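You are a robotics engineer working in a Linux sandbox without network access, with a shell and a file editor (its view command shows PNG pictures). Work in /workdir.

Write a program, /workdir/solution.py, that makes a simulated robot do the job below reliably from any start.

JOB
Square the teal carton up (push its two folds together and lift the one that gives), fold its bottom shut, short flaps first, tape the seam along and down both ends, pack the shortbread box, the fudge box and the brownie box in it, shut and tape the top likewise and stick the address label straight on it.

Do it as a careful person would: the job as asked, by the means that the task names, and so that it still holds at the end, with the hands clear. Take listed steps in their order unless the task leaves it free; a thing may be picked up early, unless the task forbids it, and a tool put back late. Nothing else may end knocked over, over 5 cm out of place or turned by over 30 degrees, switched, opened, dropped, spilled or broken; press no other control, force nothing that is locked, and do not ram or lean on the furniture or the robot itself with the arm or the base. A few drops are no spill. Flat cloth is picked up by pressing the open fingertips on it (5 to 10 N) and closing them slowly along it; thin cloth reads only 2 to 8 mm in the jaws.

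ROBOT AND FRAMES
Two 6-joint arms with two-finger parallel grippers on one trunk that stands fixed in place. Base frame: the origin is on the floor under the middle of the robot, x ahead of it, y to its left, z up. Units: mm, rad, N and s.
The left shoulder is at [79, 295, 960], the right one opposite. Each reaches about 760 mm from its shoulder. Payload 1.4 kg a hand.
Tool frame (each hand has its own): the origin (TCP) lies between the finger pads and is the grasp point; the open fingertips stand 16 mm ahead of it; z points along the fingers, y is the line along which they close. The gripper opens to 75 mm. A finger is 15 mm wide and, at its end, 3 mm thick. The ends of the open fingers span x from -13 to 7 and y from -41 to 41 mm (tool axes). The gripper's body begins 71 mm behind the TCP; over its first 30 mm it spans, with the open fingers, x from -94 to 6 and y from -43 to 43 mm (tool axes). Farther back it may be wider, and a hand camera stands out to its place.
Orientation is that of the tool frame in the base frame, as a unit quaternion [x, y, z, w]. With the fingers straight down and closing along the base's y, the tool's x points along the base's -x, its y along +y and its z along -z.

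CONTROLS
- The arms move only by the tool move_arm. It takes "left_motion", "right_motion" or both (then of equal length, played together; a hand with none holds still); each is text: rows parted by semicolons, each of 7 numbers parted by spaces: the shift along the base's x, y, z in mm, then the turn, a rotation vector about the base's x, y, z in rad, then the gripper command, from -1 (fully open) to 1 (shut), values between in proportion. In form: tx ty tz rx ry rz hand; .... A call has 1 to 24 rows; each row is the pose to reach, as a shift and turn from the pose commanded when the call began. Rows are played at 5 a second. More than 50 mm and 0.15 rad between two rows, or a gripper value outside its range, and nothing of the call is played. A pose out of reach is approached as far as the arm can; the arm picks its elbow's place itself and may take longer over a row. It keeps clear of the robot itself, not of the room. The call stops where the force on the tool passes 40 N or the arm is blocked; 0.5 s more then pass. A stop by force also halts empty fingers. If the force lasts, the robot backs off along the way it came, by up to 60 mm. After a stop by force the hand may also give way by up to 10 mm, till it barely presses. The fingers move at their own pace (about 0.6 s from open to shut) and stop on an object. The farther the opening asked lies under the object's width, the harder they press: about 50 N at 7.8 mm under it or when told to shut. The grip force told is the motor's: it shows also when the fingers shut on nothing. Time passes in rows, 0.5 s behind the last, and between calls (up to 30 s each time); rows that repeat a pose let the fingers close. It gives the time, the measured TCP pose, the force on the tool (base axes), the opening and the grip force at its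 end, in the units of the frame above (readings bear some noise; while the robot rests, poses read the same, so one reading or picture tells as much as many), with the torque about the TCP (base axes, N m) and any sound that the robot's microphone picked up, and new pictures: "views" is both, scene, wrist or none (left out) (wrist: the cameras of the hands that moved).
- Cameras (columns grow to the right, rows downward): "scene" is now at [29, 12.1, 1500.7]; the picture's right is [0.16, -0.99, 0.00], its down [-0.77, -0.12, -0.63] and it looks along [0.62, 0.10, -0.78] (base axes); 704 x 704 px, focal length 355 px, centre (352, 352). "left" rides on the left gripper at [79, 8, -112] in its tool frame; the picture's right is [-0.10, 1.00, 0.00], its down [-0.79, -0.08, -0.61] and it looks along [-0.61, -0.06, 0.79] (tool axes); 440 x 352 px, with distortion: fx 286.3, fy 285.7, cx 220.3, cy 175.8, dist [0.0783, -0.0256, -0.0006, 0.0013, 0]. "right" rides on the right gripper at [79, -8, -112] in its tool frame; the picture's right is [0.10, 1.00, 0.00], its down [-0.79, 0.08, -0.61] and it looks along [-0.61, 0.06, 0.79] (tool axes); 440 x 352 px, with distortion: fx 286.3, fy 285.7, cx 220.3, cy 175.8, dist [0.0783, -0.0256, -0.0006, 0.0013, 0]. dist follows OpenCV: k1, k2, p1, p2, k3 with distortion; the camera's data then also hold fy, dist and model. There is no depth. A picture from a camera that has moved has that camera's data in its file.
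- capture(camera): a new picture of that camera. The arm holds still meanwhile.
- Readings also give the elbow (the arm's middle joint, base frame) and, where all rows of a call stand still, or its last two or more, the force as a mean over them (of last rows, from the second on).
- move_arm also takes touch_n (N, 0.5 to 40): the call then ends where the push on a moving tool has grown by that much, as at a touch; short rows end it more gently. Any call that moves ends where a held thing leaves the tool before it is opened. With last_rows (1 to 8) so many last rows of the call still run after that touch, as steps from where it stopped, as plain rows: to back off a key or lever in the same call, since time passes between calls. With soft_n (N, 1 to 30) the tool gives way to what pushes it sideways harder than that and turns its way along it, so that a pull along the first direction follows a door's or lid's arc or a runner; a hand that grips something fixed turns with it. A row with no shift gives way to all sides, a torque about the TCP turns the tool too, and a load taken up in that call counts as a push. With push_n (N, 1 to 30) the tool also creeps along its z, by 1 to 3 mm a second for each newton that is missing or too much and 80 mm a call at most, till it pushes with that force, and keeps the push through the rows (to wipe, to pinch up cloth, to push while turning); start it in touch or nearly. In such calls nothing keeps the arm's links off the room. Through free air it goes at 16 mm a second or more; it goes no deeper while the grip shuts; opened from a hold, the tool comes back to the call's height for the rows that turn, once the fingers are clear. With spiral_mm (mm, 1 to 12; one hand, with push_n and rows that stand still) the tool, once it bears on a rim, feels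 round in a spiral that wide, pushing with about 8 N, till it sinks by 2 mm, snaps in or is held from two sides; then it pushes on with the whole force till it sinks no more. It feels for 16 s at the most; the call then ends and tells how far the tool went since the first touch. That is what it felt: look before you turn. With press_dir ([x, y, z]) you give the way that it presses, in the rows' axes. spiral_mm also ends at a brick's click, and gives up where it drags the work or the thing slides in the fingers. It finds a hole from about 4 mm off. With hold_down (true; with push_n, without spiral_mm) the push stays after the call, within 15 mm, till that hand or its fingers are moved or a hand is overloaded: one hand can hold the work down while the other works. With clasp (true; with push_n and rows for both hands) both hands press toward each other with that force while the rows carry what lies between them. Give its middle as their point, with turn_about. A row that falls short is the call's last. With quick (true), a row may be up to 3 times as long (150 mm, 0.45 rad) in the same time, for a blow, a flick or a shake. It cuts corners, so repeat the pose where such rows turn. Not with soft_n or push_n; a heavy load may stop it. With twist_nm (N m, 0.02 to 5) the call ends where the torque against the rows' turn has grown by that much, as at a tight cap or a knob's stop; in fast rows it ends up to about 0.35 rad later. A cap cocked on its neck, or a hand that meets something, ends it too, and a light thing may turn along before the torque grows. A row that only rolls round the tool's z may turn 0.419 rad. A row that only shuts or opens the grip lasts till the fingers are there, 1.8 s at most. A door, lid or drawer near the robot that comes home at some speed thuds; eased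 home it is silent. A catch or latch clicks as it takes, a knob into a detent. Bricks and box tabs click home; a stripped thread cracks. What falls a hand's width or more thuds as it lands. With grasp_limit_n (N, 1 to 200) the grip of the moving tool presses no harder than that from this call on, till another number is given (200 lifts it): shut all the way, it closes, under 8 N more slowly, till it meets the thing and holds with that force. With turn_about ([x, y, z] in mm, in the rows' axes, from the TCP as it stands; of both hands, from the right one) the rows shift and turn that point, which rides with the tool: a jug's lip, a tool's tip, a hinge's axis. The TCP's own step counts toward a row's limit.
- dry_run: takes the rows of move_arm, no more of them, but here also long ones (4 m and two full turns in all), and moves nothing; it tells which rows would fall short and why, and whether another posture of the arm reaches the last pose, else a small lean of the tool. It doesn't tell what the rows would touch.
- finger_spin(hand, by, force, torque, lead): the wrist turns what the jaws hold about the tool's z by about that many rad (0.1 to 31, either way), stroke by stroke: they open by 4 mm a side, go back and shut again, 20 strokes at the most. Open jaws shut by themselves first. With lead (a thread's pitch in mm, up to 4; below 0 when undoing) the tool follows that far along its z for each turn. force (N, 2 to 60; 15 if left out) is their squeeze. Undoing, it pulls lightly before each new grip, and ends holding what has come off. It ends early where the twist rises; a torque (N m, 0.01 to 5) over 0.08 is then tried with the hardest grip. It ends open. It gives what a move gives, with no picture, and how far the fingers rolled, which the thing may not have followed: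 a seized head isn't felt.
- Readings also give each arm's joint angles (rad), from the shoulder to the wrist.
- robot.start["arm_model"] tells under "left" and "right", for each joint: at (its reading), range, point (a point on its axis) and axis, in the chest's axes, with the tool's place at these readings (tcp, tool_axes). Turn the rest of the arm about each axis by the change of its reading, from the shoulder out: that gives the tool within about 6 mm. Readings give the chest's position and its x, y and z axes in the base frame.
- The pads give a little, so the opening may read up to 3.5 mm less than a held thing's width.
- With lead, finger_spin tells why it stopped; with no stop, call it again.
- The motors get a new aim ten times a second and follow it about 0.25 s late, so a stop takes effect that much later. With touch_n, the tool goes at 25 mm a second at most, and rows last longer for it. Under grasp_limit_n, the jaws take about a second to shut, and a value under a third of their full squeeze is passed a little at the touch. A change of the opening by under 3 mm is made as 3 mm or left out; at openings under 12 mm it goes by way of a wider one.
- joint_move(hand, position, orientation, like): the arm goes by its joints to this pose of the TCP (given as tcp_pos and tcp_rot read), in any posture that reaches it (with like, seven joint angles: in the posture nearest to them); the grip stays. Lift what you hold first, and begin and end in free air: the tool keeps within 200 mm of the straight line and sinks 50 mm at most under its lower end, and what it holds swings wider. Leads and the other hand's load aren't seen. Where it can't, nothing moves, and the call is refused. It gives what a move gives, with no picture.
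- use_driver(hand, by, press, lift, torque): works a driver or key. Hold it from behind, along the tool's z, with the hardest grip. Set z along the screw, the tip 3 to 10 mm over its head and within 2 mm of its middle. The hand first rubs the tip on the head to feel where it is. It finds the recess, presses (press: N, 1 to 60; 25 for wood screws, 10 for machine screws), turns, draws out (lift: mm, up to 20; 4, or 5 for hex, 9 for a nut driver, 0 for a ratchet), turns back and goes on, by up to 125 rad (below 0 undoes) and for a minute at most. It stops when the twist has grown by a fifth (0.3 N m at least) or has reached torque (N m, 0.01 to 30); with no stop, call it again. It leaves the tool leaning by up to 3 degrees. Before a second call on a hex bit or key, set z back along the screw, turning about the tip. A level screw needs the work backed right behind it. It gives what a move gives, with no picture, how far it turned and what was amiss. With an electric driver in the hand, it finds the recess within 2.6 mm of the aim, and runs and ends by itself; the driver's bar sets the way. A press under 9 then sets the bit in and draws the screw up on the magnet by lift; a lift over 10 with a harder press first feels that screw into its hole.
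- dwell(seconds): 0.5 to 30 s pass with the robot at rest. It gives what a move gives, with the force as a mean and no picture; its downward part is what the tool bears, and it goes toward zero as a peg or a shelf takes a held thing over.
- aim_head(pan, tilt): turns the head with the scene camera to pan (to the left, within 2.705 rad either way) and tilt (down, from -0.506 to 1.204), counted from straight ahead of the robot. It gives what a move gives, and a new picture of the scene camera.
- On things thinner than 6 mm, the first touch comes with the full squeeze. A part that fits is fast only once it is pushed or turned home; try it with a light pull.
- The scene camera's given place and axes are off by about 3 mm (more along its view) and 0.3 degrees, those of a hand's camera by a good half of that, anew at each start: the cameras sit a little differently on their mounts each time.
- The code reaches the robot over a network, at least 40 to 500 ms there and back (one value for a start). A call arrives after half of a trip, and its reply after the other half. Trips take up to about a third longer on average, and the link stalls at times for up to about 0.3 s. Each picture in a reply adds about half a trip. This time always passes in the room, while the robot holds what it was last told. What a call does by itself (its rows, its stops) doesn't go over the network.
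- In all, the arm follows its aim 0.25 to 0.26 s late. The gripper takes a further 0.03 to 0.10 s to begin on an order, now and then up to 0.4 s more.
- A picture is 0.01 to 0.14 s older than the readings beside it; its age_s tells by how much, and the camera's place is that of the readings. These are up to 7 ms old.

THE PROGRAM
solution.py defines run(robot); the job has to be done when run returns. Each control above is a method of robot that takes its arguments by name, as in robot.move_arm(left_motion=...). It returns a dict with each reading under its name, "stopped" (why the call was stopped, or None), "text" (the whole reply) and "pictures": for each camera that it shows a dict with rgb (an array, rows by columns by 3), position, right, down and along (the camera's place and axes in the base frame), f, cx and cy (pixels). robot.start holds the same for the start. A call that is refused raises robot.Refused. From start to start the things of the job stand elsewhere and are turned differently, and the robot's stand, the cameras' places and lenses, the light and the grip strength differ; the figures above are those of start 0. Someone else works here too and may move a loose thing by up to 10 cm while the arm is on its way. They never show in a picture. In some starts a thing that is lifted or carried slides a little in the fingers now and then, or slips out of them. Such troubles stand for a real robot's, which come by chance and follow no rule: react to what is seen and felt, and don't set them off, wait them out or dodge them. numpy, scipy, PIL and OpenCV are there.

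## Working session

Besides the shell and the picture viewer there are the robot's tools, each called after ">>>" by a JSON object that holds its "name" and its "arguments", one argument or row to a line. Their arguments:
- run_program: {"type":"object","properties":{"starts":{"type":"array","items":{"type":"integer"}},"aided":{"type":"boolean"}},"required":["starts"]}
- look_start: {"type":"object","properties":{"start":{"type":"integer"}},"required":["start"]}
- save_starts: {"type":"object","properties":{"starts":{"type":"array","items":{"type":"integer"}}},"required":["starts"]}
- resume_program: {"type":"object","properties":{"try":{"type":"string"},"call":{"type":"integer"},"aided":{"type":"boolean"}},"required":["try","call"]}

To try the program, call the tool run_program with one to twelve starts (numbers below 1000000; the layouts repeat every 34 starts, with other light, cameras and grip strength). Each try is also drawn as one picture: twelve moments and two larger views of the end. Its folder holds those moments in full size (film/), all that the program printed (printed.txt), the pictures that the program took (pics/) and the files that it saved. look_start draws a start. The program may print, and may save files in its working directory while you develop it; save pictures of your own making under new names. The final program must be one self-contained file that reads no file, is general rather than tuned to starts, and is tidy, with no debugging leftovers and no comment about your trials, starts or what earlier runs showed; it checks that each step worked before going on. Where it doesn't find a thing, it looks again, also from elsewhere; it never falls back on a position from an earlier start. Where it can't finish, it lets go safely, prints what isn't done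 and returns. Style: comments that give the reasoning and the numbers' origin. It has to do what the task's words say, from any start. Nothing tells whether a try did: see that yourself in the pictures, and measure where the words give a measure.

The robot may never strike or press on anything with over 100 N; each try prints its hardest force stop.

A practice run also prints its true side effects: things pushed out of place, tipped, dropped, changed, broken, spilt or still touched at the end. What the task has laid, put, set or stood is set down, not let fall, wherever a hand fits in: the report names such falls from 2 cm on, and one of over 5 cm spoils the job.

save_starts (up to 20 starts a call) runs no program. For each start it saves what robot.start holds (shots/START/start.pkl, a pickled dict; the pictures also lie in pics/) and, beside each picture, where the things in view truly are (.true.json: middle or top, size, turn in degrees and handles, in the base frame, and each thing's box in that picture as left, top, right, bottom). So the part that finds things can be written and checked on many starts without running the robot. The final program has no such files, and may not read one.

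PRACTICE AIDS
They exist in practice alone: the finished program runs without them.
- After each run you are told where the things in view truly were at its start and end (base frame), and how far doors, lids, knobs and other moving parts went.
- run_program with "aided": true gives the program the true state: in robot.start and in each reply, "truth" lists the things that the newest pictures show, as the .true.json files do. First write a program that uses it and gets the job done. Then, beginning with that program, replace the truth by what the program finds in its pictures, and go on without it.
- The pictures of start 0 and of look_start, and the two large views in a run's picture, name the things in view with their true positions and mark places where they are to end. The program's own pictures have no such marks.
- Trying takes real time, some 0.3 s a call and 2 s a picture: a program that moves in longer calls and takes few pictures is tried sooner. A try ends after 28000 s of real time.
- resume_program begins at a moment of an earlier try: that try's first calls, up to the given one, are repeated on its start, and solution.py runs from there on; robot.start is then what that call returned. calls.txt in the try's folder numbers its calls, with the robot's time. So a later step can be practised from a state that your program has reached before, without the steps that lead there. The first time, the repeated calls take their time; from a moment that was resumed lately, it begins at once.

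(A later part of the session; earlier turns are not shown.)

```bash
cd /workdir; cat v2/a_geo.py v2/b_arms.py
```

```text
"""Make up, pack, tape and label the teal carton with two arms.

Units are mm, rad, N and s in the robot's base frame. A hand's pose is the
point midway between its fingertips together with its tool axes.
"""
import time

import cv2
import numpy as np
from scipy.optimize import least_squares
from scipy.spatial.distance import cdist
from scipy.spatial.transform import Rotation

X, Y, Z = np.eye(3)
ZERO = np.zeros(3)
rad = np.radians
HANDS = ('left', 'right')
SIDE = {'left': 1, 'right': -1}
TABLE = 740.0  # height of the table top


class Trouble(Exception):
    """A step did not come out as it should."""


# ---------------------------------------------------------------- geometry

def vec(*v):
    return np.array(v if len(v) > 1 else v[0], float)


def norm(v):
    return np.linalg.norm(v, axis=-1)


def unit(v):
    return np.asarray(v, float) / norm(v)[..., None]


def cross(u, v):
    return vec(u[1] * v[2] - u[2] * v[1], u[2] * v[0] - u[0] * v[2], u[0] * v[1] - u[1] * v[0])


def wrap(angle, period=2 * np.pi):
    return (angle + period / 2) % period - period / 2


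def spin(axis, angle):
    """Rotation matrices about the x (0), y (1) or z (2) axis; angle may be an array."""
    R = np.zeros(np.shape(angle) + (3, 3))
    i, j = (axis + 1) % 3, (axis + 2) % 3
    R[..., axis, axis] = 1
    R[..., i, i] = R[..., j, j] = np.cos(angle)
    R[..., j, i] = np.sin(angle)
    R[..., i, j] = -np.sin(angle)
    return R


def from_vector(v):
    return Rotation.from_rotvec(v).as_matrix()


def to_vector(R):
    return Rotation.from_matrix(R).as_rotvec()


def axes(z, x=None, y=None):
    """Axes with the given z, and x or y as near as may be to the given one."""
    z = unit(z)
    y = unit(cross(z, x) if y is None else y - (y @ z) * z)
    return np.column_stack([cross(y, z), y, z])


def heading(azimuth, dip=0.0):
    return vec(np.cos(azimuth) * np.cos(dip), np.sin(azimuth) * np.cos(dip), -np.sin(dip))


def azimuth(v):
    return np.arctan2(v[1], v[0])


class Block:
    """A box in space: middle, axes (columns) and full size."""

    def __init__(self, middle, R, size):
        self.middle, self.R, self.size = vec(middle), R, vec(size)

    def distance(self, points):
        d = abs((points - self.middle) @ self.R) - self.size / 2
        return norm(np.maximum(d, 0)) + np.minimum(d.max(-1), 0)

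    def at(self, *local):
        return self.middle + self.R @ vec(local)

    def corners(self):
        signs = vec([[i, j, k] for i in (-1, 1) for j in (-1, 1) for k in (-1, 1)])
        return self.middle + (signs * self.size / 2) @ self.R.T

    def placed(self, origin, R):
        return Block(origin + R @ self.middle, R @ self.R, self.size)


# -------------------------------------------------------------- kinematics
# Link lengths and ranges are those of robot.start["arm_model"]. The six angles
# used here are shoulder yaw, shoulder pitch, elbow, wrist pitch, wrist yaw, roll.

RANGE = vec([[-2.58, 3.01], [-1.535, 2.059], [0.035, 3.054], [-1.535, 1.535], [-1.535, 1.535], [-2.059, 2.059]])
UPPER, FORE = 264.0, np.hypot(245, 60)
TOOL = vec([[0, 0, 1], [0, 1, 0], [-1, 0, 0]])  # tool axes in the last link's
TIP = vec(44, 0, 182.3)  # fingertips from the wrist, in tool axes
AHEAD = 16.0  # fingertips ahead of the TCP


def shoulder(hand):
    return vec(60, 300 * SIDE[hand], 960)


def links(hand, q):
    """Origin and axes of the upper arm, forearm, pitch link and tool for joint angles q."""
    q = np.asarray(q)
    R = spin(2, q[..., 0])
    top = shoulder(hand) + 20 * R[..., 0]
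    R1 = R @ spin(1, q[..., 1])
    elbow = top + UPPER * R1[..., 2]
    R2 = R1 @ spin(1, q[..., 2] - np.pi / 2)
    pitch = elbow + R2 @ vec(245, 0, 60)
    R3 = R2 @ spin(1, q[..., 3])
    wrist = pitch + 74 * R3[..., 0]
    T = R3 @ spin(2, q[..., 4]) @ spin(0, q[..., 5]) @ TOOL
    return (top, R1), (elbow, R2), (pitch, R3), (wrist + T @ TIP, T)


def forward(hand, q):
    return links(hand, q)[3]


def inverse(hand, p, R):
    """Joint angles for poses, and how far (rad) each pose keeps from the nearest limit."""
    w = p - R @ TIP - shoulder(hand)
    yaw = np.arctan2(w[..., 1], w[..., 0])
    M = spin(2, -yaw) @ R
    wrist_yaw = np.arcsin(np.clip(M[..., 1, 2], -1, 1))
    pitch = np.arctan2(-M[..., 2, 2], M[..., 0, 2])
    out = np.hypot(w[..., 0], w[..., 1]) - 20 - 74 * np.cos(pitch)
    up = w[..., 2] + 74 * np.sin(pitch)
    d = np.maximum(np.hypot(out, up), 1)
    lift = np.arctan2(out, up) - np.arccos(np.clip((UPPER ** 2 + d * d - FORE ** 2) / (2 * UPPER * d), -1, 1))
    slope = np.arctan2(UPPER * np.cos(lift) - up, out - UPPER * np.sin(lift)) + np.arctan2(60, 245)
    M = spin(2, -wrist_yaw) @ spin(1, -pitch) @ M
    roll = np.arctan2(M[..., 2, 1], M[..., 1, 1])
    q = np.stack([yaw, lift, wrap(slope - lift) + np.pi / 2, wrap(pitch - slope), wrist_yaw, roll], -1)
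    room = np.minimum(q - RANGE[:, 0], RANGE[:, 1] - q).min(-1)
    return q, np.minimum(room, (UPPER + FORE - 2 - d) / 60)


def jacobian(hand, q):
    """Fingertip motion (m, rad) for each radian of each joint."""
    (top, R1), (elbow, _), (pitch, R3), (tip, T) = links(hand, q)
    wrist = tip - T @ TIP
    axis = np.stack([Z + 0 * tip] + [R1[..., 1]] * 3 + [R3[..., 2], T[..., 2]], -2)
    through = np.stack([shoulder(hand) + 0 * tip, top, elbow, pitch, wrist, wrist], -2)
    return np.concatenate([np.cross(axis, (tip[..., None, :] - through) / 1000), axis], -1)


def hand_shape():
    """Balls that cover the shut hand (tool axes, from the fingertips): x, y, z, radius, jaw."""
    balls = []
    # The finger is a wedge: upright on the camera's side, sloping on the other, thickening upward.
    for back, x0 in ((0, -8), (10, -15), (22, -25), (38, -40), (58, -62), (70, -92)):
        for x in np.linspace(x0, 6, 2 + int((6 - x0) / 25)):
            balls += [(x, s * (3 + back * 0.29), -back, 0, s) for s in (-1, 1)]
    balls += [(x, y, -86, 12, 0) for x in np.linspace(-87, -3, 6) for y in (-34, -12, 12, 34) if x in (-87, -3) or abs(y) > 30]
    balls += [(-44, 0, z, 32, 0) for z in (-120, -150, -182)]
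    balls += [(x, 0, -132, 8, 0) for x in (0, 20, 40, 60)] + [(85, y, -134, 17, 0) for y in (-8, 8)]  # camera
    return vec(balls)


HAND_BALLS = hand_shape()
FORE_BALLS = vec([[245, 0, 60, 50], [185, 0, 60, 42], [125, 0, 55, 42], [65, 0, 40, 48], [0, 0, 10, 58]])
PITCH_BALLS = vec([[81, 0, 72, 33], [51, 0, 70, 32], [74, 0, 45, 32], [66, 0, 2, 33], [24, 0, 30, 33]])
RADII = np.r_[HAND_BALLS[:, 3], FORE_BALLS[:, 3], PITCH_BALLS[:, 3]]
# How far each ball lies from the fingertips: the first centimetres are meant to touch the work.
BEHIND = np.r_[-HAND_BALLS[:, 2], np.full(10, 200.0)]


def arm_balls(hand, q, width):
    """Centres of the balls that cover hand, wrist and forearm, for rows of joint angles."""
    _, (elbow, R2), (pitch, R3), (tip, T) = links(hand, q)
    local = HAND_BALLS[:, :3] + np.multiply.outer(np.multiply.outer(width / 2, HAND_BALLS[:, 4]), Y)
    parts = (tip, T, local), (elbow, R2, FORE_BALLS[:, :3]), (pitch, R3, PITCH_BALLS[:, :3])
    return np.concatenate([p[:, None] + b @ R.transpose(0, 2, 1) for p, R, b in parts], 1)


def arm_gap(left, right):
    return min((cdist(a, b) - RADII - RADII[:, None]).min() for a, b in zip(left, right))


# ------------------------------------------------------------------ motion
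# The joints are springs with dry friction. Both were measured from the readings:
# a row is commanded beyond its aim by the friction's lag and by the deflection
# that makes the wanted force, so forces need no sensor.

STIFFNESS = vec(80, 80, 80, 10, 10, 10)  # N m / rad
LAG = vec(4.5, 13, 10, 11, 9, 8) / 1000  # rad


class Key:
    """A pose to pass, the jaws' opening there, and the force (N) and torque (N m) to exert."""

    def __init__(self, p, R, width=0.0, force=ZERO, torque=ZERO):
        self.p, self.R, self.width = vec(p), R, float(width)
        self.force, self.torque = vec(force), vec(torque)

    def but(self, shift=ZERO, **changes):
        return Key(**{**vars(self), 'p': self.p + shift, **changes})

    def towards(self, other, part):
        mix = {k: v + (getattr(other, k) - v) * part for k, v in vars(self).items() if k != 'R'}
        return Key(R=from_vector(to_vector(other.R @ self.R.T) * part) @ self.R, **mix)


def solve(hand, keys):
    """Joint angles at the keys, those to command for the keys' forces, and the room left to the limits."""
    q, room = inverse(hand, vec([k.p for k in keys]), vec([k.R for k in keys]))
    load = vec([np.concatenate([k.force, k.torque]) for k in keys])
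    if not load.any():
        return q, q, room
    aim = q + (jacobian(hand, q) @ load[..., None])[..., 0] / STIFFNESS
    # The elbow must not be commanded through the stretched posture, at 0.24 rad.
    limit = np.minimum(np.minimum(aim - RANGE[:, 0], RANGE[:, 1] - aim).min(-1), aim[:, 2] - 0.35)
    return q, aim, np.minimum(room, limit)


class Arms:
    """Both arms, moved in true poses: the readings are corrected by the joints' zero errors."""

    def __init__(self, robot):
        self.robot = robot
        self.reading = dict(robot.start)
        self.zero = {h: np.zeros(6) for h in HANDS}
        self.bias = {h: np.zeros(6) for h in HANDS}
        self.commanded, self.goal, self.drift = {}, {}, {}
        for hand in HANDS:
            self.restart(hand, self.opening(hand))

    def restart(self, hand, width):
        """Take the measured pose as the commanded one, as the robot does after a stop."""
        R = Rotation.from_quat(self.reading[hand + '_tcp_rot']).as_matrix()
        self.commanded[hand] = vec(self.reading[hand + '_tcp_pos']), R
        self.goal[hand] = Key(*self.pose(hand), width)
        self.drift[hand] = np.zeros(6)

    def note(self, reply):
        self.reading.update(reply)
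        return reply

    def read_joints(self, hand):
        j, s = self.reading[hand + '_joint angles'], SIDE[hand]
        return vec(-s * j[0], j[1], j[3], j[4], s * (j[5] - np.pi / 2), -s * j[6])

    def joints(self, hand):
        return self.read_joints(hand) + self.zero[hand]

    def pose(self, hand):
        return forward(hand, self.joints(hand))

    def opening(self, hand):
        return self.reading[hand + '_grip_width']

    def push(self, hand):
        """The force at the fingertips, from how far the joints are sprung; the wrist's tell it best."""
        q, aim, _ = solve(hand, [self.goal[hand]])
        torque = STIFFNESS * (aim[0] - self.joints(hand))
        doubt = STIFFNESS * LAG
        return np.linalg.lstsq(jacobian(hand, q[0])[:, :3] / doubt[:, None], torque / doubt, rcond=None)[0]

    def wait(self, seconds):
        self.note(self.robot.dwell(seconds=seconds))

    def rows(self, hand, keys):
        """TCP poses to command for the keys, and which way each joint's friction then acts."""
        q, aim, room = solve(hand, [self.goal[hand]] + keys)
        if room[1:].min() < min(room[0], 0) - 0.02:
            raise Trouble('a pose is out of the %s arm\'s reach' % hand)
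        drift = [self.drift[hand]]
        for change in np.diff(q, axis=0):
            drift.append(np.clip(drift[-1] + change / 0.003, -1, 1))
        aim = aim[1:] - self.zero[hand] + self.bias[hand] + vec(drift[1:]) * LAG
        p, R = forward(hand, np.clip(aim, RANGE[:, 0] + 0.01, RANGE[:, 1] - 0.01))
        return p - AHEAD * R[..., 2], R, drift[1:]

    def move(self, step=35.0, options=None, **paths):
        """Take one or both hands through their keys, in step with each other, at most step mm a row."""
        paths = {h: [p] if isinstance(p, Key) else list(p) for h, p in paths.items()}
        count = max(map(len, paths.values()))
        paths = {h: [self.goal[h]] + p + p[-1:] * (count - len(p)) for h, p in paths.items()}
        pieces = np.ones(count)
        for keys in paths.values():
            for i, (a, b) in enumerate(zip(keys, keys[1:])):
                pieces[i] = max(pieces[i], norm(b.p - a.p) / step, norm(to_vector(b.R @ a.R.T)) * 300 / step,
                                norm(b.force - a.force) / 2.5, abs(b.width - a.width) / 20)
        paths = {h: [a.towards(b, (j + 1) / n) for a, b, n in zip(keys, keys[1:], np.ceil(pieces - 1e-6))
                     for j in range(int(n))] for h, keys in paths.items()}
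        rows = {h: list(zip(*self.rows(h, keys), keys)) for h, keys in paths.items()}
        self.keep_within_limits(rows)
        for first in range(0, len(next(iter(rows.values()))), 24):
            self.play({h: r[first:first + 24] for h, r in rows.items()}, options or {})

    def keep_within_limits(self, rows):
        """Halve the rows that would pass move_arm's 50 mm or 0.15 rad."""
        i = 0
        while i < len(next(iter(rows.values()))):
            before = {h: r[i - 1][:2] if i else self.commanded[h] for h, r in rows.items()}
            steps = {h: (r[i][0] - before[h][0], to_vector(r[i][1] @ before[h][1].T)) for h, r in rows.items()}
            if all(norm(shift) < 49 and norm(turn) < 0.148 for shift, turn in steps.values()):
                i += 1
                continue
            for h, (shift, turn) in steps.items():
                rows[h].insert(i, (before[h][0] + shift / 2, from_vector(turn / 2) @ before[h][1]) + rows[h][i][2:])

    def play(self, rows, options):
        motion = {}
        for hand, part in rows.items():
            p0, R0 = self.commanded[hand]
            lines = [(*(p - p0), *to_vector(R @ R0.T), np.clip(1 - k.width / 37.5, -1, 1)) for p, R, _, k in part]
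            motion[hand + '_motion'] = ';'.join(' '.join('%.4f' % v for v in line) for line in lines)
        reply = self.note(self.robot.move_arm(**motion, **options))
        why = reply['stopped'] or ('out of reach' in reply['text'] and 'a row fell short')
        for hand, part in rows.items():
            p, R, self.drift[hand], self.goal[hand] = part[-1]
            self.commanded[hand] = p, R
            if why:
                self.restart(hand, part[-1][3].width)
        if why:
            raise Trouble(why)

    def jaws(self, hand, width, **options):
        """Open or shut one hand where it is, and give the fingers time to arrive."""
        self.move(options=options, **{hand: [self.goal[hand].but(width=width)] * 3})

    def settle(self, *hands):
        """In free air, take out what the joints still miss of their goal."""
        for hand in hands:
            miss = solve(hand, [self.goal[hand]])[0][0] - self.joints(hand)
            self.bias[hand] = np.clip(self.bias[hand] + 0.7 * miss, -0.03, 0.03)


# ---------------------------------------------------------------- planning

COLUMN = Block((0, 0, 900), np.eye(3), (130, 130, 1800))  # the robot's own trunk


def clearance(balls, blocks, spare=0.0):
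    """Least gap between the arm and the blocks, sparing the first mm of the fingers."""
    keep = BEHIND >= spare
    return min([(b.distance(balls[..., keep, :]) - RADII[keep]).min() for b in blocks], default=99.0)


def rate(paths, blocks, work=None, spare=20.0, table=True):
    """Margins (mm) of hands' paths: to joint limits (100 mm a rad), things, the work and each other.

    work(i) gives the blocks that are being handled, as they stand at key i.
    """
    margins, aimed = [], []
    for hand, keys in paths.items():
        q, aim, room = solve(hand, keys)
        width = vec([k.width for k in keys])
        balls = arm_balls(hand, q, width)
        margins += [100 * room.min(), clearance(balls, blocks + [COLUMN])]
        if table:
            margins.append((balls[..., 2] - RADII - TABLE)[:, BEHIND >= spare].min() + 10)
        if work:
            margins.append(min(clearance(b, work(i), spare) for i, b in enumerate(balls)) + 10)
        # The robot keeps its arms apart by their commanded poses, not by the true ones.
        aimed.append((balls, balls if aim is q else arm_balls(hand, aim, width)))
    if len(aimed) == 2:
        margins.append(min(arm_gap(a, b) for a, b in zip(*aimed)) - 15)
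    return vec(margins)


def merit(margins):
    """A soft minimum, so that every narrow margin counts and none beyond some 40 mm does."""
    return -8 * np.logaddexp.reduce(-np.append(margins, 45) / 8)


def best(margins_of, first, low, high, rounds=250):
    """The numbers within bounds that give the widest margins, by a random climb from a first guess."""
    rng = np.random.default_rng(0)
    low, high = vec(low), vec(high)
    x = np.clip(vec(first), low, high)
    top = merit(margins_of(x))
    for i in range(rounds):
        if top > 33:
            break
        width = (high - low) * 0.35 * 0.15 ** (i / rounds) * (rng.random(len(x)) < max(0.4, 1.5 / len(x)))
        trial = np.clip(x + width * rng.standard_normal(len(x)), low, high)
        value = merit(margins_of(trial)) if width.any() else top
        if value > top:
            x, top = trial, value
    return x, margins_of(x)


def route(hand, start, goal, blocks, held=None, other=None):
    """Joint angles along a clear way from one key to another, or None.

    held are balls (tool axes: x, y, z, radius) of what the hand carries, other the balls of the other arm.
    """
    (q0, q1), _, _ = solve(hand, [start, goal])
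    radii = RADII if held is None else np.r_[RADII, held[:, 3]]

    def gaps(q):
        balls = arm_balls(hand, q, np.full(len(q), max(start.width, goal.width)))
        if held is not None:
            p, R = forward(hand, q)
            balls = np.concatenate([balls, p[:, None] + held[:, :3] @ R.transpose(0, 2, 1)], 1)
        d = [balls[..., 2] - TABLE] + [b.distance(balls) for b in blocks + [COLUMN]]
        if other is not None:
            d.append((cdist(balls.reshape(-1, 3), other) - RADII).min(1).reshape(len(q), -1) - 15)
        return (np.min(d, 0) - radii).min(1), balls

    def through(vias):
        stops = [q0] + vias + [q1]
        counts = [2 + int(abs((b - a) * (550, 550, 400, 300, 250, 200)).max() / 25) for a, b in zip(stops, stops[1:])]
        q = np.vstack([q0] + [np.linspace(a, b, n)[1:] for a, b, n in zip(stops, stops[1:], counts)])
        gap, balls = gaps(q)
        gone = np.r_[0, np.cumsum(norm(np.diff(balls, axis=0)).max(1))]
        # Near its two ends the way may be as narrow as they are.
        needed = np.minimum(30, np.minimum(gap[0] + 0.15 * gone, gap[-1] + 0.15 * (gone[-1] - gone)) - 3)
        return (gap - needed).min(), q, gone

    def near(key, shift):
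        q, room = inverse(hand, key.p + shift, key.R)
        return [q] if room > 0.03 else []

    rng = np.random.default_rng(1)
    tries = [[]] + [near(start, h * Z) + near(goal, h * Z) for h in (60, 130)]
    tries += [near(start, -h * start.R[:, 2]) + near(goal, -h * goal.R[:, 2]) for h in (50, 100)]
    found = None
    for i in range(160):
        if i < len(tries):
            vias = tries[i]
        else:
            ends = [near(k, rng.normal(0, 35, 3) + rng.uniform(0, 90) * Z - rng.uniform(0, 70) * k.R[:, 2]) for k in (start, goal)]
            middle = (q0 + q1) / 2 + rng.normal(0, 0.25, 6) - rng.uniform(0, 0.6) * vec(0, 1, 0, 0, 0, 0)
            middle = np.clip(middle, RANGE[:, 0] + 0.1, RANGE[:, 1] - 0.1)
            middle[2] = max(middle[2], 0.6)
            vias = ends[0] + [middle] * (rng.random() < 0.6) + ends[1]
        way = through(vias)
        if found is None or way[0] > found[0]:
            found = way
        if found[0] >= 0:
            break
    return found[1:] if found[0] > -12 else None


def travel(arms, blocks, held=None, step=42.0, **goals):
    """Take hands through free air to their goals: together where they keep apart, else one by one."""
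    held = held or {}

    def balls(hand, key):
        return arm_balls(hand, solve(hand, [key])[0], vec([key.width]))[0]

    def keys(hand, way, count=None):
        q, gone = way
        count = count or 1 + int(gone[-1] / step)
        parts = np.arange(1, count + 1) / count
        p, R = forward(hand, np.column_stack([np.interp(parts * gone[-1], gone, j) for j in q.T]))
        return [arms.goal[hand].towards(goals[hand], f).but(p=a, R=b) for f, a, b in zip(parts, p, R)]

    if len(goals) == 2:
        ways = {h: route(h, arms.goal[h], goals[h], blocks, held.get(h)) for h in HANDS}
        if all(ways.values()) and not held:
            count = 1 + int(max(w[1][-1] for w in ways.values()) / step)
            paths = {h: keys(h, ways[h], count) for h in HANDS}
            gap = [arm_gap(*([balls(h, paths[h][i])] for h in HANDS)) for i in range(count)]
            if min(gap) > min(40, gap[0] - 3, gap[-1] - 3):
                return arms.move(step=49, **paths)
    for order in (list(goals), list(goals)[::-1])[:len(goals)]:
        now, ways = dict(arms.goal), {}
        for hand in order:
            other = HANDS[hand == 'left']
            ways[hand] = route(hand, now[hand], goals[hand], blocks, held.get(hand), balls(other, now[other]))
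            now[hand] = goals[hand]
        if all(ways.values()) and (len(goals) == 1 or arm_gap([balls(order[0], goals[order[0]])], [balls(order[1], arms.goal[order[1]])]) > 15):
            for hand in order:
                arms.move(step=49, **{hand: keys(hand, ways[hand])})
            return None
    raise Trouble('no clear way for the arm')
```

```bash
cd /workdir; cat v2/c_things.py v2/e_steps.py v2/x_dev.py v2/y1.py v2/r1.py
```

```text
# ------------------------------------------------------------------ things

LONG, SHORT, CARD, FLAP = 210.0, 150.0, 3.5, 75.0  # the carton's inside, its card and its flaps
RIM = {'long': 50.5, 'short': 47.0}  # the flaps' creases, from the middle of the walls
WALLS = ('front', 'left', 'back', 'right')
BOTTOM, TOP = -1, 1


class Carton:
    """The carton as twelve panels.

    Its own axes are x along the front wall, y toward its top and z toward the back wall; the origin
    is the middle of the front wall's inner face. shear is the angle between front and left wall (near
    zero when flat), flaps[end, wall] how far a flap is folded in. It rests on the table after so many
    quarter turns about x: lying, bottom up, lying on its back wall, upright.
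    """

    def __init__(self, x, y, yaw, turns=0, shear=rad(2), flaps=None):
        self.x, self.y, self.yaw, self.turns, self.shear = x, y, yaw, turns, shear
        self.flaps = dict(flaps or {(end, wall): 0.0 for end in (BOTTOM, TOP) for wall in WALLS})

    def but(self, **changes):
        return Carton(**{**vars(self), **changes})

    @property
    def R(self):
        return spin(2, self.yaw) @ spin(0, -self.turns * np.pi / 2)

    @property
    def origin(self):
        height = (CARD, RIM['long'] + FLAP, CARD + SHORT * np.sin(self.shear), RIM['long'] + CARD / 2)[self.turns]
        return vec(self.x, self.y, TABLE + height)

    @property
    def rise(self):
        """From the front wall to the back wall, in the carton's own axes."""
        return SHORT * vec(np.cos(self.shear), 0, np.sin(self.shear))

    @property
    def middle(self):
        return self.at(*self.rise / 2)

    def at(self, *local):
        return self.origin + self.R @ vec(local)

    def moved_to(self, middle):
        x, y = vec(self.x, self.y) + middle[:2] - self.middle[:2]
        return self.but(x=x, y=y)

    def own_panels(self):
        up = self.rise / SHORT
        side = cross(up, Y)
        walls = {'front': (ZERO, -Z), 'back': (self.rise, Z),
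                 'left': (self.rise / 2 - LONG / 2 * X, side), 'right': (self.rise / 2 + LONG / 2 * X, -side)}
        panels = {}
        for wall, (inner, out) in walls.items():
            width, rim = (LONG, RIM['long']) if wall in ('front', 'back') else (SHORT, RIM['short'])
            middle = inner + out * CARD / 2
            panels[wall] = Block(middle, axes(out, y=Y), (width, 2 * rim, CARD))
            for end in (BOTTOM, TOP):
                c, s = np.cos(self.flaps[end, wall]), np.sin(self.flaps[end, wall])
                along = end * c * Y - s * out
                R = axes(c * out + end * s * Y, y=along)
                panels[end, wall] = Block(middle + end * rim * Y + along * FLAP / 2, R, (width - 4, FLAP, CARD))
        return panels

    def panels(self):
        origin, R = self.origin, self.R
        return {name: b.placed(origin, R) for name, b in self.own_panels().items()}

    def blocks(self):
        return list(self.panels().values())


# ------------------------------------------------------------ squaring up

def flap_hand(c, dip, skew, side):
    """The right hand pointing along the back wall's bottom flap when that is raised by dip.

    Its camera is on the right, unless the carton is turned so far left that the wrist can't roll there.
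    """
    along = c.R @ vec(0, np.cos(dip), -np.sin(dip))
    return axes(along * np.cos(skew) - c.R[:, 0] * np.sin(skew), x=c.R[:, 0] * side)


def lower_finger(p, R, width, force=ZERO):
    """The key that puts the tip of the lower finger at p."""
    return Key(p + R[:, 1] * np.sign(R[2, 1]) * width / 2, R, width, force)


GRIP_X = -15.0  # where the back wall's flap is held, from its middle; flat, only a shorter flap lies under it there


def crease(c):
    return c.at(*(c.rise + (GRIP_X, -RIM['long'], CARD / 2)))


def raised(c, dip):
    """Unit vectors out along the back wall's bottom flap, and off its outer face."""
    return c.R @ vec(0, -np.cos(dip), np.sin(dip)), c.R @ vec(0, np.sin(dip), np.cos(dip))


def pick_flap_keys(c, v, side):
    """The left hand holds the flat carton down; the right drags the upper flap's edge up and takes it."""
    turn, dip, lift, skew, x, y = v
    ahead = c.R[:, 1]
    z = heading(turn, dip)
    hold = Key(c.at(x, y, CARD), axes(z, y=cross(Z, z)), 75)
    edge = crease(c) - FLAP * ahead
    edge[2] = TABLE
    R = flap_hand(c, lift, 0, side)
    # The tip hovers just over the table, wedges itself under the flap and carries that up on its inner face.
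    right = [lower_finger(edge + out * ahead + up * Z, R, 75) for out, up in ((-25, 60), (-25, 12), (-25, -6), (-22, 5), (-8, 3.5), (10, 3.5))]
    for part in np.linspace(0.2, 1, 7):
        out, off = raised(c, lift * part)
        R = flap_hand(c, lift, skew * part, side)
        force = 3 * min(1, 3 * part) * raised(c, max(lift * part, lift - rad(10)))[1]
        right.append(lower_finger(crease(c) + FLAP * out + (20 + 12 * part) * R[:, 2], R, 75, force))
    right += [lower_finger(crease(c) + 18 * out, R, width, 2 * off) for width in (75, 0)]
    pressed = hold.but(force=-18 * Z)
    return {'left': [hold.but(60 * Z), hold.but(10 * Z)] + [pressed] * (len(right) - 2), 'right': right}


def swing_stages(c, v):
    """The carton as the left fold is pushed toward the right one and that rises."""
    return [c.but(x=c.x + shift[0], y=c.y + shift[1], shear=shear) for shear in rad(np.arange(4, 105, 10))
            for shift in [c.R @ vec(v[5], v[6], 0) * np.clip(shear / rad(80) - 0.3, 0, 1)]]


def swing_keys(c, v, side):
    turn, dip0, dip1, lift, skew = v[:5]
    left, right = [], []
    for now in swing_stages(c, v):
        wall = c.R @ now.rise / SHORT
        push = 4 * cross(c.R[:, 1], wall)
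        z = heading(turn, dip0 + (dip1 - dip0) * min(1, now.shear / rad(80)))
        left.append(Key(now.at(-LONG / 2, -20, 0) + 28 * wall - 5 * unit(push), axes(z, x=cross(z, Z)), 0, push))
        p = crease(now) + 18 * raised(c, lift)[0]
        right.append(Key(p, flap_hand(c, lift, skew, side), 0, -push, cross(left[-1].p - p, -push) / 1000))
    return {'left': left, 'right': right}


def overbend_stages(c, shear):
    """Past the square, the carton sinks to the left; from 125 degrees on its front wall slides to the right."""
    stages = [c.but(shear=s) for s in np.linspace(c.shear, shear, 6)]
    slide = [SHORT * max(0, np.cos(rad(125)) - np.cos(s.shear)) for s in stages]
    return [s.but(x=s.x + d * c.R[0, 0], y=s.y + d * c.R[1, 0]) for s, d in zip(stages, slide)]


def overbend_keys(c, shear, lift, skew, side):
    keys = []
    for now in overbend_stages(c, shear):
        p = crease(now) + 18 * raised(c, lift)[0]
        force = -3 * Z - c.R[:, 0] * (now.shear < rad(125))
        keys.append(Key(p, flap_hand(c, lift, skew, side), 0, force, cross(now.at(-40, -RIM['long'], 0) - p, force) / 1000))
    return keys


def with_flap(c, dip):
    return c.but(flaps={**c.flaps, (BOTTOM, 'back'): -dip})


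def plan_square(c, things):
    side = 1 if inverse('right', crease(c), flap_hand(c, rad(55), 0, 1))[1] > 0.15 else -1
    pick, m1 = best(lambda v: np.r_[rate({h: k[::2] for h, k in pick_flap_keys(c, v, side).items()}, things, table=False), 25 + v[4] / 3, 100 - 85 * v[2]],
                    [*rad([-65, 55, 50, 0]), 0, 30], [*rad([-100, 35, 42, -30]), -70, -10], [*rad([-20, 80, 62, 30]), 80, 40])

    def margins(v):
        stages = swing_stages(c, v)
        keys = {h: k[::2] for h, k in swing_keys(c, v, side).items()}
        bent = overbend_stages(stages[-1], rad(152))
        walls = np.vstack([s.panels()[name].corners() for s in bent[1::2] for name in ('left', (TOP, 'left'), (BOTTOM, 'left'))])
        return np.r_[rate(keys, things, lambda i: [stages[2 * i].panels()[n] for n in ('left', (BOTTOM, 'left'), (BOTTOM, 'front'))], 35),
                     rate({'right': overbend_keys(stages[-1], rad(152), *v[3:5], side)[1::2]}, things),
                     min(b.distance(walls).min() for b in things), v[5] - 25, 50 - abs(v[6]) / 2]
    swing, m2 = best(margins, [*rad([-70, 70, 42, 35, 0]), 70, 0], [*rad([-100, 45, 30, 25, -35]), 0, 0], [*rad([-35, 85, 70, 50, 35]), 100, 40])
    return pick, swing, side, m1, m2


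# ---------------------------------------------------------------- rolling

def roll_stages(c, to):
    """Middle and axes of the carton through a quarter turn, lifted just enough for its corners."""
    own = np.vstack([b.corners() for b in c.own_panels().values()]) - c.rise / 2
    stages = []
    for part, lift in zip((0, 0, 0.2, 0.4, 0.6, 0.8, 1, 1), (0, 15, 18, 18, 18, 18, 15, 0)):
        R = spin(2, c.yaw + (to.yaw - c.yaw) * part) @ spin(0, -(c.turns + part) * np.pi / 2)
        middle = c.middle + (to.middle - c.middle) * part
        if lift:
            middle[2] = max(middle[2], TABLE - (own @ R[2]).min()) + lift
        stages.append((part, middle, R))
    return stages


CLASP = 6.0  # N; the carton weighs 1 N


def roll_keys(c, stages, v):
    """Each hand bears on a short wall with both fingertips, leaning the way its camera stands out."""
    paths = {}
    for hand, (start, lean0, lean1) in zip(HANDS, (v[:3], v[3:6])):
        tail = spin(0, c.turns * np.pi / 2) @ vec(0, -np.cos(start), np.sin(start))
        spot = spin(0, c.turns * np.pi / 2) @ vec(-SIDE[hand] * (LONG / 2 + CARD), v[6], v[7])
        keys = []
        for part, middle, R in stages:
            inward, lean = SIDE[hand] * R[:, 0], lean0 + (lean1 - lean0) * part
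            T = axes(inward * np.cos(lean) - R @ tail * np.sin(lean), x=R @ tail)
            keys.append(Key(middle + R @ spot - 6 * T[:, 0], T, 48, CLASP * inward))
        ends = [[k.but(-gap * unit(k.force), force=ZERO) for gap in (22, 0)] for k in (keys[0], keys[-1])]
        paths[hand] = ends[0] + keys + ends[1][::-1]
    return paths


def plan_roll(c, to, things, rounds=250):
    stages = roll_stages(c, to)
    own = [b.placed(-c.rise / 2, np.eye(3)) for name, b in c.own_panels().items() if 'left' in name or 'right' in name]
    some = [0, 2, 5, 7, 8, 11]
    work = [[b.placed(*stages[min(max(i - 2, 0), 7)][1:]) for b in own] for i in some]

    def margins(v):
        keys = {h: [k[i] for i in some] for h, k in roll_keys(c, stages, v).items()}
        return rate(keys, things, work.__getitem__, 30)
    reach = (15, 30) if c.turns != 1 else (30, 15)
    v, margin = best(margins, [*rad([10, 50, 45] * 2), 0, 10], [*rad([-25, 25, 25] * 2), -reach[0], -reach[1]],
                     [*rad([40, 60, 60] * 2), *reach], rounds)
    return roll_keys(c, stages, v), margin, v


# ---------------------------------------------------------------- folding

def upper_end(c):
    return BOTTOM if c.turns == 1 else TOP


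def long_walls(c):
    """Of a standing carton, the wall toward the robot and the one away from it."""
    return ('front', 'back') if c.turns == 1 else ('back', 'front')


def folded(c, walls, angle):
    return c.but(flaps={**c.flaps, **{(upper_end(c), wall): angle for wall in walls}})


def on_flap(c, wall, angle, reach, aside):
    """A point on the outer face of an upper flap that is folded by angle, and the face's normal."""
    flap = folded(c, [wall], angle).panels()[upper_end(c), wall]
    across = c.R[:, 0] if wall in ('front', 'back') else cross(Z, c.R[:, 0])
    return flap.at(0, reach - FLAP / 2, CARD / 2) + aside * across, flap.R[:, 2]


SHORT_ANGLES = rad([-25, 0, 25, 50, 75, 100, 125, 150])
LONG_ANGLES = rad([-30, 0, 22, 45, 68, 90])


def short_keys(c, v):
    """Both short flaps are pushed in at once, so that the light carton stays where it is."""
    paths = {}
    for hand, (dip0, dip1, lean0, lean1, aside) in zip(HANDS, (v[1:6], v[6:11])):
        inward, away = SIDE[hand] * c.R[:, 0], cross(Z, c.R[:, 0])
        paths[hand] = []
        for angle in SHORT_ANGLES:
            part = max(0, angle / SHORT_ANGLES[-1])
            p, normal = on_flap(c, hand, angle, v[0], aside)
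            R = axes(heading(azimuth(inward), dip0 + (dip1 - dip0) * part) + away * (lean0 + (lean1 - lean0) * part), x=-inward)
            edge = 7 * np.clip(R[:, 0] @ normal * 3, -1, 1)
            paths[hand].append(Key(p + edge * R[:, 0], R, 0, -FLAP_N * part * normal))
    return paths


FLAP_N = 2.0


def plan_short(c, things, rounds=250):
    some = [1, 3, 5, 6, 7]
    work = [folded(c, HANDS, SHORT_ANGLES[i]).blocks() for i in some]
    sides = [[b for name, b in c.panels().items() if name in ((upper_end(c), 'front'), (upper_end(c), 'back'))]] * 5

    def margins(v):
        keys = {h: [k[i] for i in some] for h, k in short_keys(c, v).items()}
        return np.r_[rate(keys, things, sides.__getitem__, 0), v[0] - 15]
    one = (rad(45), rad(70), 0.2, 0.2, 10), (rad(25), rad(64), -0.1, -0.1, -20), (rad(55), rad(85), 0.8, 0.6, 30)
    v, margin = best(margins, [45, *one[0] * 2], [35, *one[1] * 2], [55, *one[2] * 2], rounds)
    return short_keys(c, v), margin, v


def long_keys(c, v):
    """The right hand pushes the near flap over and the left draws the far one, a hand's width apart."""
    paths = {}
    for hand, wall, (turn, dip, roll, aside) in zip(HANDS, long_walls(c)[::-1], (v[:4], v[4:8])):
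        z = heading(turn, dip)
        R = axes(z, y=cross(Z, z)) @ spin(2, roll)
        paths[hand] = []
        for angle in LONG_ANGLES:
            p, normal = on_flap(c, wall, angle, 52, aside)
            edge = 7 * np.clip(R[:, 0] @ normal * 3, -1, 1) * R[:, 0] + 3 * (R[:, 1] @ normal) * R[:, 1]
            paths[hand].append(Key(p + edge, R, 0, -FLAP_N * max(0, angle / LONG_ANGLES[-1]) * normal))
    return paths


def plan_long(c, things, rounds=250):
    some = [1, 3, 5]
    work = [folded(c, long_walls(c), LONG_ANGLES[i]).blocks() for i in some]

    def margins(v):
        paths = long_keys(c, v)
        keys = {h: [k[i] for i in some] for h, k in paths.items()}
        outside = rate({h: k[:1] for h, k in paths.items()}, [], lambda i: c.blocks(), 0)
        return np.r_[rate(keys, things, work.__getitem__, 45), outside, 70 - (v[7] - v[3]) / 2]
    ahead = azimuth(c.R[:, 0]) + np.pi / 2
    v, margin = best(margins, [ahead - rad(95), rad(45), 0, -35, ahead + rad(20), rad(40), 0, 35],
                     [ahead - rad(130), rad(35), -1.7, -50, ahead - rad(30), rad(30), -1.7, 0],
                     [ahead - rad(60), rad(75), 1.7, 0, ahead + rad(80), rad(65), 1.7, 60], rounds)
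    return long_keys(c, v), margin, v


import pickle
np.set_printoptions(precision=2,suppress=True,linewidth=170)
I=lambda v: ','.join('%d'%round(x) for x in np.ravel(v))
OFFS={24:{'left':[1.1,0.3,0.5,0,-1.7,-3.8],'right':[-0.2,-0.6,-0.2,1.6,-0.1,-1.6]}}
MARK=None
class Count:
    def __init__(s,r,n=0): s.r=r; s.n=n; s.start=r.start; s.Refused=r.Refused
    def __getattr__(s,k):
        def f(**kw): s.n+=1; return getattr(s.r,k)(**kw)
        return f
CLS={'Key':Key,'Block':Block,'Carton':Carton}
def pack(o):
    if isinstance(o,dict): return {k:pack(v) for k,v in o.items()}
    if isinstance(o,list): return [pack(v) for v in o]
    if type(o).__name__ in CLS: return ('@',type(o).__name__,vars(o))
    return o
def unpack(o):
    if isinstance(o,dict): return {k:unpack(v) for k,v in o.items()}
    if isinstance(o,list): return [unpack(v) for v in o]
    if isinstance(o,tuple) and len(o)==3 and isinstance(o[0],str) and o[0]=='@': x=object.__new__(CLS[o[1]]); x.__dict__.update(o[2]); return x
    return o
def mark(arms,name,**ctx):
    st={k:v for k,v in vars(arms).items() if k not in('robot','reading')}
    pickle.dump((arms.robot.n,pack(st),{k:v for k,v in arms.reading.items() if k.startswith(('left_','right_'))},pack(ctx)),open('mark_%s.pkl'%name,'wb')); print('MARK',name,arms.robot.n)
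def begin(robot,off=24):
    if MARK is None:
        arms=Arms(Count(robot))
        if off:
            arms.zero={h:rad(OFFS[off][h]) for h in HANDS}
            for h in HANDS: arms.restart(h,75)
        return arms,{}
    n,st,last,ctx=pickle.loads(MARK); r=Count(robot,n); r.start={**last,**robot.start}
    arms=Arms(r); arms.__dict__.update(unpack(st)); return arms,unpack(ctx)
def truth(r): return {t['name']:t for t in r.get('truth',[])}
def show(arms,tag,hs=HANDS):
    o=str(tag)
    for h in hs:
        p,R=arms.pose(h); o+=' %s e%s f%s'%(h[0].upper(),I(p-arms.goal[h].p),','.join('%.1f'%v for v in arms.push(h)))
    print(o,end=' ')
def report(arms,tag='',cam='scene',err=True):
    if err: show(arms,tag)
    r=arms.note(arms.robot.capture(camera=cam)); T=truth(r); out=[]
    for n,t in T.items():
        if n.startswith('teal carton '):
            if 'now' in t and abs(t['now'])>1.5 and n not in('teal carton back wall','teal carton right wall'): out.append('%s=%d'%(''.join(w[0] for w in n.split()[2:]),t['now']))
        elif n=='teal carton' or ('tape' in n and 'gun' not in n): out.append('|%s %s y%d t%s'%(n[12:],I(t['centre']),t['yaw'],t.get('tilt')))
    print('#',' '.join(sorted(out)))
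    return T
def true_carton(T,c):
    c=c.but()
    for n,t in T.items():
        w=n.split()
        if n.startswith('teal carton') and n.endswith('flap'): c.flaps[(TOP if w[3]=='top' else BOTTOM),w[2]]=rad(t['now'])
        if n in('teal carton left wall','teal carton right wall'): c.shear=rad(t['now'])
        if n=='teal carton back wall': c.shear=rad(180-t['now'])
    t=T.get('teal carton')
    if t: c.yaw+=wrap(rad(t['yaw'])-c.yaw,np.pi) if t['tilt']<5 or c.turns in(1,3) else 0; c.x,c.y=(vec(t['centre'])+c.R[:,2]*CARD/2)[:2]
    return c
def true_things(T):
    B={}
    for n,t in T.items():
        if 'size' in t and 'centre' in t and not n.startswith('teal') and n!='address label':
            R=spin(2,rad(t['yaw'])); c=vec(t['centre'])
            if n=='red tape gun': B['roll']=Block(c+R@vec(28,12,0),R,(110,110,58)); B['handle']=Block(c+R@vec(-94,-17,0),R,(120,22,32)); B['nose']=Block(c+R@vec(110,-30,0),R,(90,60,58))
            else: B[n]=Block(c,R,t['size'])
    return B
def bye(arms):
    arms.robot.aim_head(pan=0,tilt=-0.5)
def run(robot):
    arms,ctx=begin(robot)
    try: main(arms,ctx)
    except Trouble as e:
        import traceback; print('TROUBLE',e,[f.lineno for f in traceback.extract_tb(e.__traceback__)])
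    bye(arms)
DOWNWARD=axes(-Z,y=Y)
def park(arms,blocks):
    travel(arms,blocks,**{h:Key(vec(330,SIDE[h]*400,990),spin(1,-0.4)@DOWNWARD,75) for h in HANDS})
def square(arms,c,things,station,bend=152):
    pick,swing,side,m1,m2=plan_square(c,things); print('square',I(np.degrees(pick[:4])),I(pick[4:]),I(m1),I(m2),I(np.degrees(swing[:5])),I(swing[5:]))
    K=pick_flap_keys(c,pick,side)
    travel(arms,things+c.blocks(),**{h:k[0] for h,k in K.items()})
    arms.move(step=20,**{h:k[1:2] for h,k in K.items()}); arms.move(step=6,**{h:k[2:3] for h,k in K.items()}); show(arms,'down')
    dz=(arms.pose('right')[0]-arms.goal['right'].p)[2]-6; R=[k.but(dz*Z) for k in K['right']]
    arms.move(step=6,right=R[3:5]); show(arms,'hover'); dz=(arms.pose('right')[0]-arms.goal['right'].p)[2]
    arms.move(step=5,right=[k.but(-dz*Z) for k in R[5:6]]); report(arms,'edge')
    arms.move(step=4,right=R[6:8]); report(arms,'first')
    arms.move(step=6,right=R[8:-2]); report(arms,'lifted'); arms.move(step=8,right=R[-2])
    arms.move(step=10,right=K['right'][-1:]*3,options=dict(grasp_limit_n=45)); print(arms.opening('right'),end=' '); report(arms,'grip')
    if arms.opening('right')<1 and arms.reading['text']: raise Trouble('no flap')
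    S=swing_keys(c,swing,side); hold=arms.goal['left'].but(force=ZERO); first=S['left'][0].but(force=ZERO)
    arms.move(left=[hold,hold.but(40*Z)],right=S['right'][0].but(force=ZERO,torque=ZERO),step=12)
    arms.move(left=[first.but(40*Z),first.but(10*Z)]); arms.move(left=[first,first.but(force=-4*Z)],step=8); report(arms,'set')
    arms.move(step=10,**{h:k[:6] for h,k in S.items()}); report(arms,'half')
    arms.move(step=10,**{h:k[6:] for h,k in S.items()}); report(arms,'up')
    now=swing_stages(c,swing)[-1]; B=overbend_keys(now,rad(bend),*swing[3:5],side); left=arms.goal['left'].but(force=ZERO)
    arms.move(right=B[0],left=left,step=10); arms.move(left=[left.but(-45*left.R[:,2]+10*Z),left.but(-130*left.R[:,2]+60*Z)]); report(arms,'alone')
    travel(arms,things+now.blocks(),left=Key(vec(330,400,990),spin(1,-0.4)@DOWNWARD,0))
    arms.move(right=B[1:],step=10); report(arms,'bent'); arms.wait(12)
    back=overbend_stages(now,rad(bend))[-1]; mid=back.but(shear=rad(90)).moved_to(back.middle)
    end=mid.but(yaw=station[2]).moved_to(vec(station)); hold=lambda s,dip:Key(crease(s)+18*raised(s,dip)[0],flap_hand(s,dip,swing[4],side))
    arms.move(right=[hold(mid,swing[3]),hold(end,rad(25))],step=10); report(arms,'station')
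    k=arms.goal['right']; arms.move(right=[k.but(width=30)]*2+[k.but(width=50),k.but(-90*k.R[:,2],width=50)],step=15)
    return with_flap(end,rad(20))
def roll(arms,c,to,things):
    K,m,v=plan_roll(c,to,things); print('roll',I(m),I(np.degrees(v[:6])),I(v[6:]))
    travel(arms,things+c.blocks(),**{h:k[0] for h,k in K.items()})
    arms.move(step=8,**{h:k[1:3] for h,k in K.items()}); report(arms,'clasp')
    arms.move(step=15,**{h:k[3:7] for h,k in K.items()}); report(arms,'mid')
    arms.move(step=15,**{h:k[7:9] for h,k in K.items()}); arms.move(step=6,**{h:k[9:10] for h,k in K.items()}); report(arms,'down')
    arms.move(step=8,**{h:k[10:] for h,k in K.items()})
    return to
def main(arms,ctx):
    robot=arms.robot; T=truth(robot.start); c=true_carton(T,Carton(0,0,-1.57))
    park(arms,[]); T=report(arms); B=true_things(T); things=list(B.values())
    c=square(arms,c,things,(465,-100,rad(-100))); c=true_carton(report(arms,'free'),c)
    mark(arms,'sq',c=c,B=B)
    c=roll(arms,c,c.but(turns=1).moved_to(c.middle),things); park(arms,things+c.blocks()); c=true_carton(report(arms,'stood'),c)
    mark(arms,'stood',c=c,B=B)
```

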